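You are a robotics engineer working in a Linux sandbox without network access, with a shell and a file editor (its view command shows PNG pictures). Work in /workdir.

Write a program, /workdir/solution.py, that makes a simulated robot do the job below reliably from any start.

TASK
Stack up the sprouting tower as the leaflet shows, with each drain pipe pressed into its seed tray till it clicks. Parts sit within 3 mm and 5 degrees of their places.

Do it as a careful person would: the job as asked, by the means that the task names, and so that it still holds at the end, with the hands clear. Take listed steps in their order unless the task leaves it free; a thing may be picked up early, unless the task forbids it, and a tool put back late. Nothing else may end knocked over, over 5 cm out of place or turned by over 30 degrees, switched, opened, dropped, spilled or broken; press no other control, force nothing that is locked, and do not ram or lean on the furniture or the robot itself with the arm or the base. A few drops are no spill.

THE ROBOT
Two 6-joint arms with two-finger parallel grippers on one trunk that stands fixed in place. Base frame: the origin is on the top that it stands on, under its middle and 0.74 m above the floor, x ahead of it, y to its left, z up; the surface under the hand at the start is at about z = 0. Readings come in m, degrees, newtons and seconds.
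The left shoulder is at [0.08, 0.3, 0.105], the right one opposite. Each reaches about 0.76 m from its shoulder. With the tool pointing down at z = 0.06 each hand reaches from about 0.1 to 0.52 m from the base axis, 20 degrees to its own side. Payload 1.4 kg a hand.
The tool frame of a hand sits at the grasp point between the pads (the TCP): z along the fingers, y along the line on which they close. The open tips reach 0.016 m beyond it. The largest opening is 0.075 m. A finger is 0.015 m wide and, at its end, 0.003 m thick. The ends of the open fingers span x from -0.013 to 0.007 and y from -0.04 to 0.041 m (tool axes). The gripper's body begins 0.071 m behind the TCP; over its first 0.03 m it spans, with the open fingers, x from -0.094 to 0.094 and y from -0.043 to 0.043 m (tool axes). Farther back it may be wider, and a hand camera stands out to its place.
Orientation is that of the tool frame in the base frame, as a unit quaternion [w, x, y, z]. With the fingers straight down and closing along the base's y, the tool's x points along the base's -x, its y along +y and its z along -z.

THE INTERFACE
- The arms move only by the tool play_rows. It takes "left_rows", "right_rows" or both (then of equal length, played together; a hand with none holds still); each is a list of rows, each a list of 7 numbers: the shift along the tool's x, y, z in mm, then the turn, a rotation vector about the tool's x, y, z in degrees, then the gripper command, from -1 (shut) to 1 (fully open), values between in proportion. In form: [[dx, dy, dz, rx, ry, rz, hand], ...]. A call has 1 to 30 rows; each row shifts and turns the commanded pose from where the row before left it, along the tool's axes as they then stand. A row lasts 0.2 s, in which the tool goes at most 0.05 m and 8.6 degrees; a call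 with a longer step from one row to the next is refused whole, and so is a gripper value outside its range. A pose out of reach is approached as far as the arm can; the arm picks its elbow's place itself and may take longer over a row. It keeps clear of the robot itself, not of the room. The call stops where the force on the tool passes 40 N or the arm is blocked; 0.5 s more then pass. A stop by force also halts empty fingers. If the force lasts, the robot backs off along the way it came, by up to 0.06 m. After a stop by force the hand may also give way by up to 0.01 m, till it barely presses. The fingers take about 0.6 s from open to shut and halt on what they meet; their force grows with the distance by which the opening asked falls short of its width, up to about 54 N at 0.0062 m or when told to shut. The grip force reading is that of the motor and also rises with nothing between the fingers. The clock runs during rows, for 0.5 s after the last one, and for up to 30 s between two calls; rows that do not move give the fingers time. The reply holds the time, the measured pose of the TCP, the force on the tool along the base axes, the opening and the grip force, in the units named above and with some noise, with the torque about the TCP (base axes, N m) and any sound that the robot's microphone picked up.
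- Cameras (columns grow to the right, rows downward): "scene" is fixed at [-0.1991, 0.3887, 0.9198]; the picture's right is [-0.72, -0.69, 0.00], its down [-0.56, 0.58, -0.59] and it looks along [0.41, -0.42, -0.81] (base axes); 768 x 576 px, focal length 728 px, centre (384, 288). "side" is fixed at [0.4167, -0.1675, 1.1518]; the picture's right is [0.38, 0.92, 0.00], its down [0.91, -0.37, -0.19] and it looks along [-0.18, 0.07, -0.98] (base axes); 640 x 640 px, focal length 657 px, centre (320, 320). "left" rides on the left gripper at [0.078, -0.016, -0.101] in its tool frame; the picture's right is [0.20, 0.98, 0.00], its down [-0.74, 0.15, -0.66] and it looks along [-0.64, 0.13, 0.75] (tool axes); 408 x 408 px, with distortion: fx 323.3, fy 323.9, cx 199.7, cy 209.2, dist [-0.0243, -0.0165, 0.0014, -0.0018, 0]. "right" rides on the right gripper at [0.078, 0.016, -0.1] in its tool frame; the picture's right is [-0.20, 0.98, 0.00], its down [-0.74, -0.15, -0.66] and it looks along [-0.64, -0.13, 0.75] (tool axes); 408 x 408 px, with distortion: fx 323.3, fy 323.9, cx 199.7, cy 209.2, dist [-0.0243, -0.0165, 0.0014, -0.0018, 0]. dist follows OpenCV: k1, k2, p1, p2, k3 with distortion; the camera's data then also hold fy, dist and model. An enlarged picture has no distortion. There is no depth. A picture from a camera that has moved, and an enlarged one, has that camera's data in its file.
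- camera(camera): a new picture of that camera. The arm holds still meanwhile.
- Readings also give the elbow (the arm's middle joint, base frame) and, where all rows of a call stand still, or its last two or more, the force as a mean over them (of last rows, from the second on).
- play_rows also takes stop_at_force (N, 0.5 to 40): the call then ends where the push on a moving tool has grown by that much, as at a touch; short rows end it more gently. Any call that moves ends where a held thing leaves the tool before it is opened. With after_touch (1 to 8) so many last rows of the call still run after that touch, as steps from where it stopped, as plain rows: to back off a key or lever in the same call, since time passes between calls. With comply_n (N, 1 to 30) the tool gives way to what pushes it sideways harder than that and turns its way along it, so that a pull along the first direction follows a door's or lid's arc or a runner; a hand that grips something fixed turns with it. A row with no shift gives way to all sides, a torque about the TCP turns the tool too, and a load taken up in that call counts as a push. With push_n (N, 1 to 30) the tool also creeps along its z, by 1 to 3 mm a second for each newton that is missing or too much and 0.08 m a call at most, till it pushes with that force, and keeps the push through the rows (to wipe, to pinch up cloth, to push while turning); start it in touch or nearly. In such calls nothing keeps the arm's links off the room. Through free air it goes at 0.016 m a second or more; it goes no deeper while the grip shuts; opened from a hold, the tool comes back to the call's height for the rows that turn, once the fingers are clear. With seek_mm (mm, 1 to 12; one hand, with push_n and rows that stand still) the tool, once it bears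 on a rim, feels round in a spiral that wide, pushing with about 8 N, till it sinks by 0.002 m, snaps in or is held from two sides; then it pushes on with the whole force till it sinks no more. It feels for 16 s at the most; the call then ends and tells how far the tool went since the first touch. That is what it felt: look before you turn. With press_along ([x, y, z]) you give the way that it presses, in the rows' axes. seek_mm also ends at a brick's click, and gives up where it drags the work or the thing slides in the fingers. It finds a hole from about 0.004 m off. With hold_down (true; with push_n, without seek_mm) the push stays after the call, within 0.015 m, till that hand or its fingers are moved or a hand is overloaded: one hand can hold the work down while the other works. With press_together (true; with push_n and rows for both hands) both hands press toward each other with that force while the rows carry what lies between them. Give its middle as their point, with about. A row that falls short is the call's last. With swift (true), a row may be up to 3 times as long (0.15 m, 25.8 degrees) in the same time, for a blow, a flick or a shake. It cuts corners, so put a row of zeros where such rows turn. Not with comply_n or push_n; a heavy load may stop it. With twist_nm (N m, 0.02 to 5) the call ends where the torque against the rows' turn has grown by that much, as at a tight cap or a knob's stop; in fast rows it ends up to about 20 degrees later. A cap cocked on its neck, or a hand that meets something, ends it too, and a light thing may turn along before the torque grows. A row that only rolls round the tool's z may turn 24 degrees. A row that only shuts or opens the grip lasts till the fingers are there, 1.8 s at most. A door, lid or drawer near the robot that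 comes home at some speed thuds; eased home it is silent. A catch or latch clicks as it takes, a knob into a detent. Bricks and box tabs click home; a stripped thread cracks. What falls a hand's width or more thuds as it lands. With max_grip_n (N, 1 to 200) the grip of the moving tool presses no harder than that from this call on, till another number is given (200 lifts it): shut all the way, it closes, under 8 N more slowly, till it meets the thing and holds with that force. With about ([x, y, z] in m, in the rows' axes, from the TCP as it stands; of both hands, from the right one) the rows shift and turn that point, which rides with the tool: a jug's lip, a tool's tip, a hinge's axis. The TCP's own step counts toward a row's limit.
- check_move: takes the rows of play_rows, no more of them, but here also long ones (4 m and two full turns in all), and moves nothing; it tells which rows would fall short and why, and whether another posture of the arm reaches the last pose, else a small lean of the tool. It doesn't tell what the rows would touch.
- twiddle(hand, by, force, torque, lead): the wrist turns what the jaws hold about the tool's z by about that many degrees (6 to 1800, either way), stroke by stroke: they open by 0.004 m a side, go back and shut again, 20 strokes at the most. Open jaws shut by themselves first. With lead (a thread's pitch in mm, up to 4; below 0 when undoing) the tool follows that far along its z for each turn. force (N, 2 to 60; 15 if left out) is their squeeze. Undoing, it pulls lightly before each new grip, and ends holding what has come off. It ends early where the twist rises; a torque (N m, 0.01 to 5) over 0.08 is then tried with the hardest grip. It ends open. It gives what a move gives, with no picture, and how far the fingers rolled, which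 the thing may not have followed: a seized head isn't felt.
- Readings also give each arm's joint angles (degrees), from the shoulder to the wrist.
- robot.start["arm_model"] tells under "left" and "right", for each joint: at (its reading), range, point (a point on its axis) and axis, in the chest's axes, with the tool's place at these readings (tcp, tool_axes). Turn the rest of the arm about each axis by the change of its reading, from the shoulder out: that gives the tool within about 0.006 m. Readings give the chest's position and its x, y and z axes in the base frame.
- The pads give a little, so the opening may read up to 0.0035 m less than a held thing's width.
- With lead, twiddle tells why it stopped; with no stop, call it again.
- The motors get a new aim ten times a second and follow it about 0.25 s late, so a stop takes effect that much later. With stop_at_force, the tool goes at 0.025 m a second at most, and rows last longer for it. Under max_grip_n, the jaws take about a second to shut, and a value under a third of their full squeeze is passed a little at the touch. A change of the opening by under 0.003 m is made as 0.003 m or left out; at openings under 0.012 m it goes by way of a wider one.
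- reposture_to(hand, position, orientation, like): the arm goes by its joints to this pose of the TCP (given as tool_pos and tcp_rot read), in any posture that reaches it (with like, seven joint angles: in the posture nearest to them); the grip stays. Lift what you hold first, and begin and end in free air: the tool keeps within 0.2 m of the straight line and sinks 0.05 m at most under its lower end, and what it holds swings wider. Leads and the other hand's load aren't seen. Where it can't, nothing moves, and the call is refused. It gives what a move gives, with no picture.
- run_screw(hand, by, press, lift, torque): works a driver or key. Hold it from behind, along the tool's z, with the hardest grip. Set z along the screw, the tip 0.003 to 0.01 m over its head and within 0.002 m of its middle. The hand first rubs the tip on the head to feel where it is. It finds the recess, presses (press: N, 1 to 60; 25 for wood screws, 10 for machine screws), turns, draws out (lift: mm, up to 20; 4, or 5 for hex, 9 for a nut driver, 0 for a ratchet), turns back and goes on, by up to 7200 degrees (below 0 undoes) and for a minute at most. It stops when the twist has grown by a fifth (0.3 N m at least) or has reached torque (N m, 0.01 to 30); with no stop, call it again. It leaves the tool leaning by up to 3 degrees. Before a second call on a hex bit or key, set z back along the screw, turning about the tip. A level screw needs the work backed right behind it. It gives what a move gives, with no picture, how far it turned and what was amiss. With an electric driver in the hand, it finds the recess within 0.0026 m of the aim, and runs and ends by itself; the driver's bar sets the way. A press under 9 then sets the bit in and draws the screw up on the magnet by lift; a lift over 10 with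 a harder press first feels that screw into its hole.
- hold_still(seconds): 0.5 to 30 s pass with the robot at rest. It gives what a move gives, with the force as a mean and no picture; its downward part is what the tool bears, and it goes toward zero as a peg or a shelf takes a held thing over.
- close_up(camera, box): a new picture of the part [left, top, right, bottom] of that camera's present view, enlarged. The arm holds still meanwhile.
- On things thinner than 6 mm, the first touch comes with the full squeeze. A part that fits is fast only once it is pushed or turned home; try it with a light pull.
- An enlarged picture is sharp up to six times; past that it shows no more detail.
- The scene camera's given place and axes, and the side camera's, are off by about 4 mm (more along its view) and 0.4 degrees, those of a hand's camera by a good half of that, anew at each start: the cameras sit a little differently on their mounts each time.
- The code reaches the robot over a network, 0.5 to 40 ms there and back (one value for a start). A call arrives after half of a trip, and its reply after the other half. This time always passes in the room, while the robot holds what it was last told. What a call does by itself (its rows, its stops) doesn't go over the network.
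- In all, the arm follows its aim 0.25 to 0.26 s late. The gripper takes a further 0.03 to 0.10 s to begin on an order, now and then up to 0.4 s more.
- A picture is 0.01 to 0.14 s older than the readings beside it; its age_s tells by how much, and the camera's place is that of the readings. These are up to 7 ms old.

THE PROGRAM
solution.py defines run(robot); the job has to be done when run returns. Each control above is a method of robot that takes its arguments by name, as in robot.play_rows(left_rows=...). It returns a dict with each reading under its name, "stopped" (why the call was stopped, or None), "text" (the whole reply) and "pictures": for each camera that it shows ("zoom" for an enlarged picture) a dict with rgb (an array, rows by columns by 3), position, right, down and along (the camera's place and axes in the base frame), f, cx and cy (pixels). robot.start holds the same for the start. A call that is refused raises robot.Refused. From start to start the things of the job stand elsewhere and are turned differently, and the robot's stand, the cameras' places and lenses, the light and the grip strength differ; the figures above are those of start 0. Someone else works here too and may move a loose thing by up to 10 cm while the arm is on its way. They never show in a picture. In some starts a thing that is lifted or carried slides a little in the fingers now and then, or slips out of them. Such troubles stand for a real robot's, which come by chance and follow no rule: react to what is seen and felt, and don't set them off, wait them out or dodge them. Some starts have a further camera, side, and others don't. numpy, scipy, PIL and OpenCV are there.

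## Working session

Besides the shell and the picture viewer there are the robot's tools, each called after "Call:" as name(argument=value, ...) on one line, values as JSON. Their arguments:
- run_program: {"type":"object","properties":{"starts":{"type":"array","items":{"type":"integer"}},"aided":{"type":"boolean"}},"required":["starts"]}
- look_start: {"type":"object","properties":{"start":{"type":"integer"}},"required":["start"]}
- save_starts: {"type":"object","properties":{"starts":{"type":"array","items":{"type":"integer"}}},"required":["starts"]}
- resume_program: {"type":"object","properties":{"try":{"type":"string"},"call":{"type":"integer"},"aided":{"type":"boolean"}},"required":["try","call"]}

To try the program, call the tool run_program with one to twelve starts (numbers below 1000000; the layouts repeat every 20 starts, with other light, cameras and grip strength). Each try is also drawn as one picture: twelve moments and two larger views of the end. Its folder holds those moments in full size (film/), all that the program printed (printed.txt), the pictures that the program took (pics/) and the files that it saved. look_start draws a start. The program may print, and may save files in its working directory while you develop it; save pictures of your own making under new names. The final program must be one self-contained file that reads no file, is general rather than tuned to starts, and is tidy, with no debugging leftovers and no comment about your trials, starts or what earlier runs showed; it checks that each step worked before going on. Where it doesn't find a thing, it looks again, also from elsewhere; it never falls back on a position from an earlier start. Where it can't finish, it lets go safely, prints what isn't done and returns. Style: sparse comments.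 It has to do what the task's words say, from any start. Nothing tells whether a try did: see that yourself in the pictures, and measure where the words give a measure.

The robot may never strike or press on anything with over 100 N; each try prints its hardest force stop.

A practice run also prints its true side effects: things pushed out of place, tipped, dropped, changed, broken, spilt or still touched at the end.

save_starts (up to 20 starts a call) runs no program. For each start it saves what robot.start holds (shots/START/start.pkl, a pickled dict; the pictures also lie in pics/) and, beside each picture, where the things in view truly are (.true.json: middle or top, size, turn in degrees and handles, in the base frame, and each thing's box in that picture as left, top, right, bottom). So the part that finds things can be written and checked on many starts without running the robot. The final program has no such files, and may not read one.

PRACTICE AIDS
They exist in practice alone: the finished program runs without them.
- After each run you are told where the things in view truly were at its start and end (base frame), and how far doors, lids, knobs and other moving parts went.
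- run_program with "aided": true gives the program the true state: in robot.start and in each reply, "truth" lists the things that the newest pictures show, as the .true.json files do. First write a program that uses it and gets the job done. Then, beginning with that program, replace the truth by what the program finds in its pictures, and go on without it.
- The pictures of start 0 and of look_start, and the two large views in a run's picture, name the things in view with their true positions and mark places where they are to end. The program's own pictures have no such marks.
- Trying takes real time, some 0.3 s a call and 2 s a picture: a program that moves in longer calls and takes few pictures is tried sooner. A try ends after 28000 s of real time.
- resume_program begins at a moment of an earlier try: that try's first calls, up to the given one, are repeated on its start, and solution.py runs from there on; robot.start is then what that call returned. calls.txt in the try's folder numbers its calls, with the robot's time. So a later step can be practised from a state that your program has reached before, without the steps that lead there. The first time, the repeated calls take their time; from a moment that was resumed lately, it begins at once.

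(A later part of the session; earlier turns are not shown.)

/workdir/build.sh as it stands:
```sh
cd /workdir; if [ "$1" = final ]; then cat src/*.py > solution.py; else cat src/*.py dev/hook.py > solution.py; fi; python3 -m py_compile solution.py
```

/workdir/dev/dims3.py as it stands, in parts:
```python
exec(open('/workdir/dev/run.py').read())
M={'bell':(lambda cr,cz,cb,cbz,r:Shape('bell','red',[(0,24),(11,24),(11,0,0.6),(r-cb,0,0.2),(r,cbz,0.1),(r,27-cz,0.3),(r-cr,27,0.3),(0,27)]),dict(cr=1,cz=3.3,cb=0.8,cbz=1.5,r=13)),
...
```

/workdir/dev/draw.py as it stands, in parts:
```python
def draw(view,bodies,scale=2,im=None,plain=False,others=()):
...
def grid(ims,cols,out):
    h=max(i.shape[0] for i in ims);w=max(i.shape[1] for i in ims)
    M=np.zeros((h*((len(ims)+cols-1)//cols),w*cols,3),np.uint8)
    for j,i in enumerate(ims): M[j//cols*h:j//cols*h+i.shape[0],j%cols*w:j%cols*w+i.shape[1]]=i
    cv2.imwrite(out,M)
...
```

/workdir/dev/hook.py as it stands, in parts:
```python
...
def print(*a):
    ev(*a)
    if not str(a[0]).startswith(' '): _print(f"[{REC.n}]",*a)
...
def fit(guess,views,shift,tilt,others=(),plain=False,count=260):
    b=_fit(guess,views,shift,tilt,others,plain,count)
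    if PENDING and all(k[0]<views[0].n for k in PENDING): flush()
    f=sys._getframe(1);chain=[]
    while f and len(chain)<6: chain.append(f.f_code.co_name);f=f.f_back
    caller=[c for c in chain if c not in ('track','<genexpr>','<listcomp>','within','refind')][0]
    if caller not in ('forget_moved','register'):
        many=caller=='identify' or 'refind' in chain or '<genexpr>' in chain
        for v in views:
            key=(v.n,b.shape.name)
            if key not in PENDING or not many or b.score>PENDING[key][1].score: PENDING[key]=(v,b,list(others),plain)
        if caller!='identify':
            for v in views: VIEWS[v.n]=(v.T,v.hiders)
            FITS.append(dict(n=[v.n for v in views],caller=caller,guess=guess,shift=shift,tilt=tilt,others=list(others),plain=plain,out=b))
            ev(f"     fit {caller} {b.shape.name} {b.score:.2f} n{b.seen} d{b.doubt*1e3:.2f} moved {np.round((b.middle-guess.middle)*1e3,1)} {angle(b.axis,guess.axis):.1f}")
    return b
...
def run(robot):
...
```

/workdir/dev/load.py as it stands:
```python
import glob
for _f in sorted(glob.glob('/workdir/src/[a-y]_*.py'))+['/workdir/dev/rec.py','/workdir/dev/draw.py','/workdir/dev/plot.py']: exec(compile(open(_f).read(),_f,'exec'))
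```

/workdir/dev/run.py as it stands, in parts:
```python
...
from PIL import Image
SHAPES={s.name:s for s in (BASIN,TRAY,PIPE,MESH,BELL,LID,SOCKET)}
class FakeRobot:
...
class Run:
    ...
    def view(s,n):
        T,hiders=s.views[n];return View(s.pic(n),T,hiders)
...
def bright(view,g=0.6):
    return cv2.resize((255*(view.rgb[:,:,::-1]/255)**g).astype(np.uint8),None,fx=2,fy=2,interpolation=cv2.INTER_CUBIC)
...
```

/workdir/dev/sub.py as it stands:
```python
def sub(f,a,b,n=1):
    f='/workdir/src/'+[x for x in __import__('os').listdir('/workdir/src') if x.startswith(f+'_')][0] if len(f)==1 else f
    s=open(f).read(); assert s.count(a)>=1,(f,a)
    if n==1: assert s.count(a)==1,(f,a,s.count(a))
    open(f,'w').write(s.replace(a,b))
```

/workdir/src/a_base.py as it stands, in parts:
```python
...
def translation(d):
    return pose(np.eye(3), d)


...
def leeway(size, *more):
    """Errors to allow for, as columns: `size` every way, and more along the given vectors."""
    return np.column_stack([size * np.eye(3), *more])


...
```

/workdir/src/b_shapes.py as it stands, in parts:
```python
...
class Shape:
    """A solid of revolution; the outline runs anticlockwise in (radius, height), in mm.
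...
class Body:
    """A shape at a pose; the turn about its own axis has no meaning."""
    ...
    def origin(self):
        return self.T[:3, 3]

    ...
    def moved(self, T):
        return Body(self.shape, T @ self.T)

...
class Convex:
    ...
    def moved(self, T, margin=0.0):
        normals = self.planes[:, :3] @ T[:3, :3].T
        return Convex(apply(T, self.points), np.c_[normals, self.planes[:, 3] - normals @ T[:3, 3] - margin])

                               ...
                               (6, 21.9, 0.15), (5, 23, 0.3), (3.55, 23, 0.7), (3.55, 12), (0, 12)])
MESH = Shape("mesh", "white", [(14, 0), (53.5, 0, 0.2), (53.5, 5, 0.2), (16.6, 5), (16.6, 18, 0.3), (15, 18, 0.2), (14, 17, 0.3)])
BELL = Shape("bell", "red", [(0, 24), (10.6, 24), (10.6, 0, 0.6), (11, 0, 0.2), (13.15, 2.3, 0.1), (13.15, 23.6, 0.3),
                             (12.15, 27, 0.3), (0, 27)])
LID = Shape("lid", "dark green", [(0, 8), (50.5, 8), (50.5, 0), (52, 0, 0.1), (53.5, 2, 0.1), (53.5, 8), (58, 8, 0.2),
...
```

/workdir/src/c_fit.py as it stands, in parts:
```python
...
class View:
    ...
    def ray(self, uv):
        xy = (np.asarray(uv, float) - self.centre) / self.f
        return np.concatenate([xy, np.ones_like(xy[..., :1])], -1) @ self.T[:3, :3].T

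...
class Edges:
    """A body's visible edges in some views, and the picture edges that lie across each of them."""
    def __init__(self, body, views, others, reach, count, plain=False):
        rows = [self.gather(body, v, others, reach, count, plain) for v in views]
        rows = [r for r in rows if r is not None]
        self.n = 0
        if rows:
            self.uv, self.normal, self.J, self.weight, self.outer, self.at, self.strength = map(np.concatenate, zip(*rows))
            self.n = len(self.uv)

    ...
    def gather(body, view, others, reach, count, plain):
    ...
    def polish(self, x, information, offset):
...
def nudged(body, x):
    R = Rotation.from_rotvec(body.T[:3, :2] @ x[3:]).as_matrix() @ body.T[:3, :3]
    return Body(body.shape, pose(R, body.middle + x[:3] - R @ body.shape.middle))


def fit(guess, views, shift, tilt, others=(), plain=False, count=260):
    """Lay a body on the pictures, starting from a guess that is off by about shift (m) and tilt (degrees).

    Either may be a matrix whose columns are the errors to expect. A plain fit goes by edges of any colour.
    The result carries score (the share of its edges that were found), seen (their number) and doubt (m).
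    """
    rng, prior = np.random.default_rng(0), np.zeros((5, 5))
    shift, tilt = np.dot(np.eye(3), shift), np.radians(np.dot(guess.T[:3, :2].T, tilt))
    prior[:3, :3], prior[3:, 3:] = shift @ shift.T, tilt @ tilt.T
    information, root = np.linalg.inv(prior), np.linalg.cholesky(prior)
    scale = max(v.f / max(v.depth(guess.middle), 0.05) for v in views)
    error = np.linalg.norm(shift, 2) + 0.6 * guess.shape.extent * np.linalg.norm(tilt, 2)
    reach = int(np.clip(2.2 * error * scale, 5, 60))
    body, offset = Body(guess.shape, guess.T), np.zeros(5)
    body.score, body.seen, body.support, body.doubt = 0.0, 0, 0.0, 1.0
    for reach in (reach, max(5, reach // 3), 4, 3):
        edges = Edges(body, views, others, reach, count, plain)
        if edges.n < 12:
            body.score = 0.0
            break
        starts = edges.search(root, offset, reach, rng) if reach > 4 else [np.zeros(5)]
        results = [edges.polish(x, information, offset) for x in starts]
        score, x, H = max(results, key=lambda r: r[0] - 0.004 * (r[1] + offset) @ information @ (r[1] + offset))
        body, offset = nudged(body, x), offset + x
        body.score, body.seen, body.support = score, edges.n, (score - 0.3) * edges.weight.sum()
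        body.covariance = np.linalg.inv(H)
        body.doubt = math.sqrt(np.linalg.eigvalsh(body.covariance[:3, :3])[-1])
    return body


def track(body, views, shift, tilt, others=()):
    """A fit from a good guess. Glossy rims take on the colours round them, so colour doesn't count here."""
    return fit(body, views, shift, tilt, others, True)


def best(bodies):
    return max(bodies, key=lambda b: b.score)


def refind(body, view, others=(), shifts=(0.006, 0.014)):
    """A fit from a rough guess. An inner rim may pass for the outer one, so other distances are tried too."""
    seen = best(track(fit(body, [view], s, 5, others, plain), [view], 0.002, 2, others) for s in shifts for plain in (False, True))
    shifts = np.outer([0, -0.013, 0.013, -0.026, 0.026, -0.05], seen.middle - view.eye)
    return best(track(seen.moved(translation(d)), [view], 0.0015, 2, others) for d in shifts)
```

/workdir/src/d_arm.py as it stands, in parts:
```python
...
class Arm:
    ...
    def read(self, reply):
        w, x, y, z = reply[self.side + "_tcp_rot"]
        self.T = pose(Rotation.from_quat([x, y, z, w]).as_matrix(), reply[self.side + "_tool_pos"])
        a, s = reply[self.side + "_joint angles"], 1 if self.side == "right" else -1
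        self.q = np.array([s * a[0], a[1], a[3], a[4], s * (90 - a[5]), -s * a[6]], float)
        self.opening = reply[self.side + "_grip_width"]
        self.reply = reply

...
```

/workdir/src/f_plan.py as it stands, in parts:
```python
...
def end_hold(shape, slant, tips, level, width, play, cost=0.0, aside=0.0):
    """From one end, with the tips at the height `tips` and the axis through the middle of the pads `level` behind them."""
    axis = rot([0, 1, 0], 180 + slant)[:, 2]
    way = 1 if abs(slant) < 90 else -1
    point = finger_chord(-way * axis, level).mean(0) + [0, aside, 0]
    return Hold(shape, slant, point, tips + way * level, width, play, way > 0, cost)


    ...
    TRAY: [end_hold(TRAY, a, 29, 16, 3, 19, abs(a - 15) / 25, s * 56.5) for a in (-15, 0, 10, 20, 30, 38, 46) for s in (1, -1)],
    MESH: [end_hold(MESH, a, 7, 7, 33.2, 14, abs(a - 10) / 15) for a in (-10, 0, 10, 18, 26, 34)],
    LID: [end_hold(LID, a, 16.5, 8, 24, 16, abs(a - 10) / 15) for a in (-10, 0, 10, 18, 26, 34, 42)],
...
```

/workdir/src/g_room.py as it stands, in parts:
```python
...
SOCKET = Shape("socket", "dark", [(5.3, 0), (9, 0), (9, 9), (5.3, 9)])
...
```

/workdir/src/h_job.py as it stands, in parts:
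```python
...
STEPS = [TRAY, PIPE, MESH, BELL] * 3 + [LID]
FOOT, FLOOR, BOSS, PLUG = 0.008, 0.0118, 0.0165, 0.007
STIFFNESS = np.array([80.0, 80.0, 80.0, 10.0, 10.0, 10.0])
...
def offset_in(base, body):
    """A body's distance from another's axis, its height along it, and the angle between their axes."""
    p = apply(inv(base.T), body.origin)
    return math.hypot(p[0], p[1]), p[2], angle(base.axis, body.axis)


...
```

View /tmp/m.png

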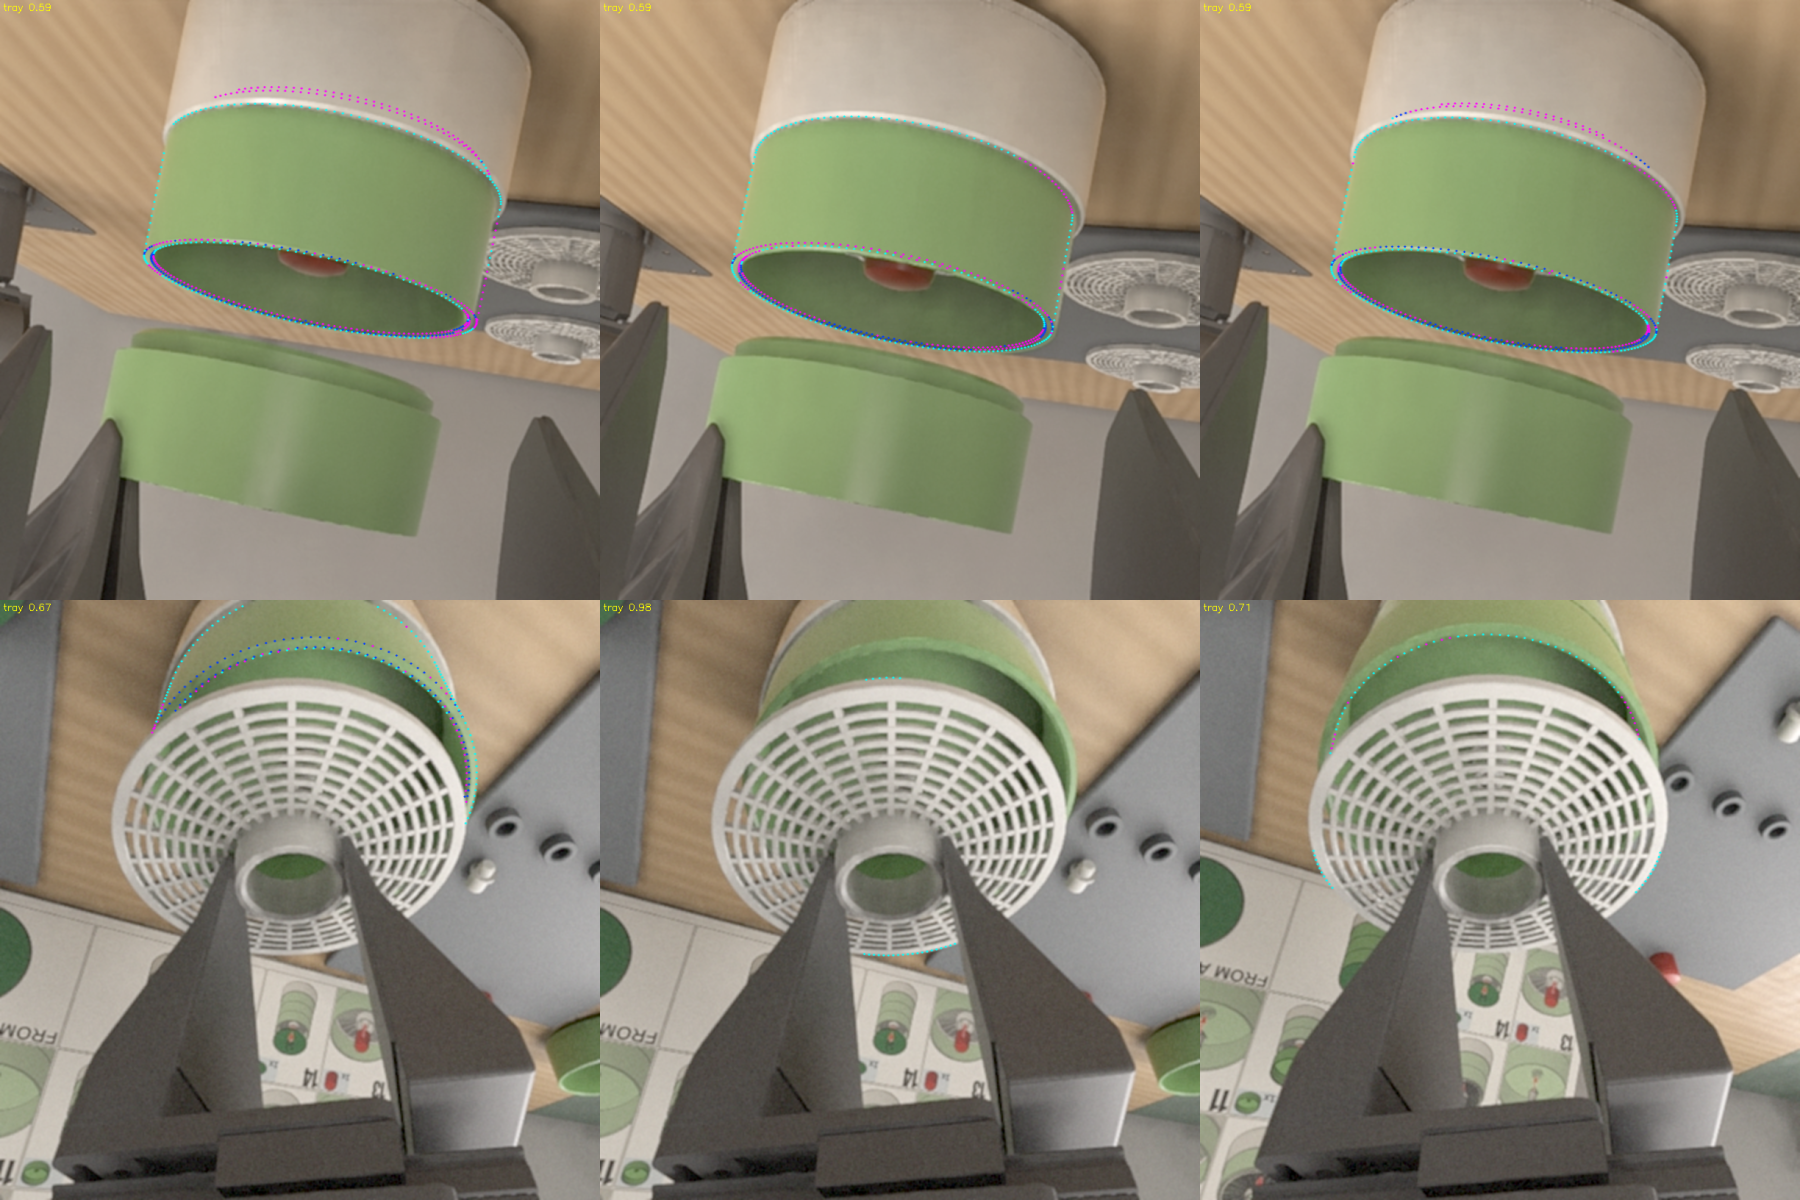

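```bash
cd /workdir && python3 - <<'EOF'
exec(open('dev/sub.py').read())
sub('c','''        rows = [self.gather(body, v, others, reach, count, plain) for v in views]''','''        others = others(body) if callable(others) else others
        rows = [self.gather(body, v, others, reach, count, plain) for v in views]''')
sub('c','''    Either may be a matrix whose columns are the errors to expect. A plain fit goes by edges of any colour.
''','''    Either may be a matrix whose columns are the errors to expect. A plain fit goes by edges of any colour.
    The others may hide the body; a function gives them if they move with it.
''')
sub('c','''def best(bodies):
    return max(bodies, key=lambda b: b.score)''','''def likeliest(fits):
    return max(fits, key=lambda b: b.support)''')
sub('c','''    seen = best(track(fit(body, [view], s, 5, others, plain), [view], 0.002, 2, others) for s in shifts for plain in (False, True))
    shifts = np.outer([0, -0.013, 0.013, -0.026, 0.026, -0.05], seen.middle - view.eye)
    return best(track''','''    rough = [fit(body, [view], s, 5, others, plain) for s in shifts for plain in (False, True)]
    seen = likeliest(track(b, [view], 0.002, 2, others) for b in rough)
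    shifts = np.outer([0, -0.013, 0.013, -0.026, 0.026, -0.05], seen.middle - view.eye)
    return likeliest(track''')
sub('b','''BELL = Shape(''','''HUB = Shape("hub", "white", [(14, 5), (16.6, 5), (16.6, 18, 0.3), (15, 18, 0.2), (14, 17, 0.3)])
BELL = Shape(''')
sub('b','(13.15, 2.3, 0.1), (13.15, 23.6, 0.3),\n                             (12.15, 27, 0.3)','(13, 2.3, 0.1), (13, 23.6, 0.3), (12, 27, 0.3)')
s=open('dev/hook.py').read()
s=s.replace("    f=sys._getframe(1);chain=[]","    if callable(others): others=others(b)\n    f=sys._getframe(1);chain=[]").replace("LID,SOCKET)","LID,SOCKET,HUB)").replace("b.score>PENDING[key][1].score","b.support>PENDING[key][1].support")
s=s.replace("if caller!='identify':\n","if caller!='identify' and ('refind' not in chain or shift is not None and np.ndim(shift)==0 and shift==0.006 and not plain):\n")
s=s.replace("caller=[c for c in chain if c not in ('track','<genexpr>','<listcomp>','within','refind')][0]","caller=[c for c in chain if c not in ('track','<genexpr>','<listcomp>','within','refind','likeliest')][0]").replace("len(chain)<6","len(chain)<9")
open('dev/hook.py','w').write(s)
s=open('dev/run.py').read().replace("LID,SOCKET)","LID,SOCKET,HUB)"); open('dev/run.py','w').write(s)
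EOF
sh build.sh final; cat > /tmp/t.py <<'EOF'
exec(open('/workdir/dev/run.py').read())
mk=lambda ro,co,coz,ri,ci,ciz:Shape("hub","white",[(ri,5),(ro,5),(ro,18-coz,0.2),(ro-co,18,0.3),(ri+ci,18,0.2),(ri,18-ciz,0.3)])
p0=dict(ro=16.6,co=0.2,coz=0.2,ri=14,ci=1,ciz=1);keys=list(p0);x=np.array([p0[k] for k in keys],float)
D={}
for R in map(Run,['010_start20','010_start26','010_start27']):
    for f in R.fits:
        if f['out'].shape.name=='mesh' and f['caller']=='sight_seat' and f['others'][1].origin[2]>f['out'].origin[2]+0.019: D[R.dir,f['n'][-1]]=([R.view(n) for n in f['n'][-1:]],f['out'],f['others'])
D=list(D.values());print(len(D))
def pri(b): return leeway(0.0004,*(b.T[:3,:2].T*0.0012))
B=[track(Body(mk(*x),b.T),v,pri(b),0.5,o) for v,b,o in D]
print(np.round([b.score for b in B],2)); print(np.round([np.linalg.norm(b.origin-d[1].origin)*1e3 for b,d in zip(B,D)],1))
def ev(x):
    sh=mk(*x);out=[]
    for (v,b0,o),b in zip(D,B):
        bb=Body(sh,b.T);e=Edges(bb,v,o,6,400,True);sc,xx,H=e.polish(np.zeros(5),np.diag([1e6,1e6,1e8]+[1e4]*2),np.zeros(5));nb=nudged(bb,xx)
        nb.score=(e.weight*(e.strength*np.exp(-0.5*((e.at-(e.J@xx)[:,None])/1.3)**2)).max(1)).sum()/e.weight.sum();out.append(nb)
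    return np.mean([b.score for b in out]),out
best,B=ev(x);print(best)
for st in (0.3,0.2,0.1,0.1):
    for i in range(len(x)):
        for d in (st,-st,2*st,-2*st):
            y=x.copy();y[i]+=d
            if y[i]<0.05: continue
            s,b=ev(y)
            if s>best+5e-4: best,B,x=s,b,y
print(round(best,3),dict(zip(keys,np.round(x,2).tolist())),np.round([b.score for b in B],2))
k=np.linspace(0,len(D)-1,6).astype(int)
grid([cv2.resize(draw(D[i][0][-1],[B[i]],3,cv2.resize(bright(D[i][0][-1]),None,fx=1.5,fy=1.5),True,D[i][2])[200:800,300:900],(480,480),interpolation=cv2.INTER_AREA) for i in k],3,'/tmp/m.png')
EOF
python3 /tmp/t.py
```

```text
21
[0.42 0.35 0.37 0.4  0.38 0.35 0.38 0.35 0.37 0.4  0.38 0.39 0.37 0.35 0.37 0.36 0.38 0.41 0.37 0.37 0.36]
[0.3 0.3 0.1 0.4 0.6 1.2 0.4 1.  1.1 0.6 0.9 1.1 0.7 1.1 1.1 1.2 1.2 0.7 0.9 1.1 0.2]
0.49414625743686696
0.726 {'ro': 17.1, 'co': 0.1, 'coz': 0.1, 'ri': 13.7, 'ci': 1.2, 'ciz': 1.2} [0.77 0.7  0.71 0.77 0.74 0.74 0.75 0.74 0.7  0.75 0.73 0.71 0.75 0.7  0.71 0.72 0.72 0.76 0.7  0.69 0.69]
```

View /tmp/m.png

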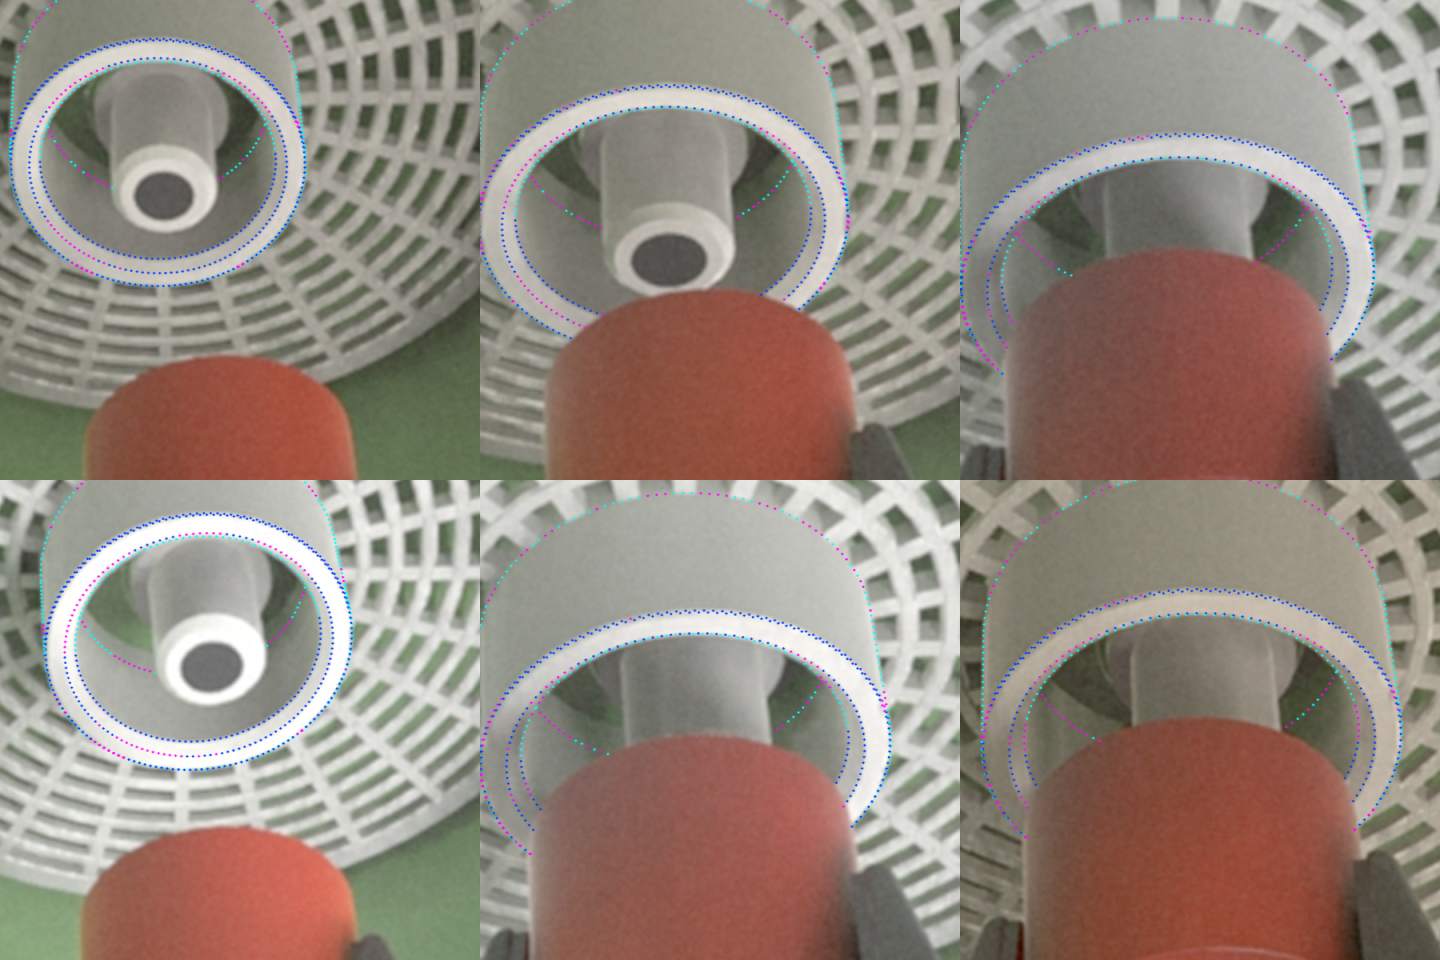

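```bash
cd /workdir && python3 - <<'EOF'
exec(open('dev/sub.py').read())
sub('b','[(14, 5), (16.6, 5), (16.6, 18, 0.3), (15, 18, 0.2), (14, 17, 0.3)])\nBELL','[(13.7, 0), (14, 0), (17, 5), (17, 18, 0.5), (14.9, 18, 0.2), (13.7, 16.8, 0.3)])\nBELL')
sub('b','[(14, 0), (53.5, 0, 0.2), (53.5, 5, 0.2), (16.6, 5), (16.6, 18, 0.3), (15, 18, 0.2), (14, 17, 0.3)]','[(13.7, 0), (53.5, 0, 0.2), (53.5, 5, 0.2), (17, 5), (17, 18, 0.5), (14.9, 18, 0.2), (13.7, 16.8, 0.3)]')
sub('f','end_hold(MESH, a, 7, 7, 33.2,','end_hold(MESH, a, 7, 7, 34,')
sub('h','0.008, 0.0118, 0.0165, 0.007','0.008, 0.012, 0.0165, 0.007')
EOF
sh build.sh final; cat > /tmp/t.py <<'EOF'
exec(open('/workdir/dev/run.py').read())
mk=lambda cr,cz,cb,cbz,r,rb:Shape('bell','red',[(0,24),(9,24),(9,0,0.6),(rb-cb,0,0.2),(rb,cbz,0.1),(r,27-cz,0.3),(r-cr,27,0.3),(0,27)])
p0=dict(cr=1,cz=3.4,cb=2,cbz=2.3,r=13,rb=13);keys=list(p0);x=np.array([p0[k] for k in keys],float)
D={}
for R in map(Run,['010_start20','010_start26','010_start27']):
    print([e['r']['right_grip_width'] for e in R.log if 0.022<e['r']['right_grip_width']<0.027][:1])
    for f in R.fits:
        if f['out'].shape.name=='bell' and f['caller']=='inspect':
            base=f['others'][0]; b=f['out']; h=offset_in(base,b)[1]; ray=b.middle-R.views[f['n'][-1]][0][:3,3]
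            b=b.moved(translation(ray/(ray@base.axis)*(0.012-h)))
            D[R.dir,f['n'][-1]]=([R.view(n) for n in f['n'][-1:]],b,f['others'],1e10)
        elif f['out'].shape.name=='bell' and f['caller'] in('close_in','check_load') and f['out'].seen>140 and f['n'][-1]%2:
            D[R.dir,f['n'][-1]]=([R.view(n) for n in f['n'][-1:]],f['out'],f['others'],1e5)
D=list(D.values());print(len(D),sum(d[3]>1e6 for d in D))
B=[d[1] for d in D]
def ev(x):
    sh=mk(*x);out=[]
    for (v,b0,o,w),b in zip(D,B):
        bb=Body(sh,b.T);e=Edges(bb,v,o,6,400,True);sc,xx,H=e.polish(np.zeros(5),np.diag([1e5,1e5,w]+[100]*2),np.zeros(5));nb=nudged(bb,xx)
        nb.score=(e.weight*(e.strength*np.exp(-0.5*((e.at-(e.J@xx)[:,None])/1.3)**2)).max(1)).sum()/e.weight.sum();out.append(nb)
    return np.average([b.score for b in out],weights=[3 if d[3]>1e6 else 1 for d in D]),out
best,B=ev(x);best,B=ev(x);print(best)
for st in (0.2,0.1,0.05,0.05):
    for v in list(np.eye(6))+[np.array([0,0,0,0,1,1.])]:
        for d in (st,-st,2*st,-2*st):
            y=x+d*v
            if y.min()<0.05: continue
            s,b=ev(y)
            if s>best+5e-4: best,B,x=s,b,y
print(round(best,3),dict(zip(keys,np.round(x,2).tolist())),np.round([b.score for b in B],2))
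k=np.linspace(0,len(D)-1,6).astype(int)
grid([cv2.resize(draw(D[i][0][-1],[B[i]],2,bright(D[i][0][-1]),True,D[i][2]),(440,440),interpolation=cv2.INTER_AREA) for i in k],3,'/tmp/m.png')
EOF
python3 /tmp/t.py
```

```text
[0.0221]
[0.0221]
[0.0224]
12 4
0.8159463173911196
0.862 {'cr': 1.05, 'cz': 3.1, 'cb': 2.3, 'cbz': 2.9, 'r': 12.9, 'rb': 12.9} [0.87 0.87 0.87 0.88 0.87 0.8  0.78 0.88 0.86 0.86 0.82 0.88]
```

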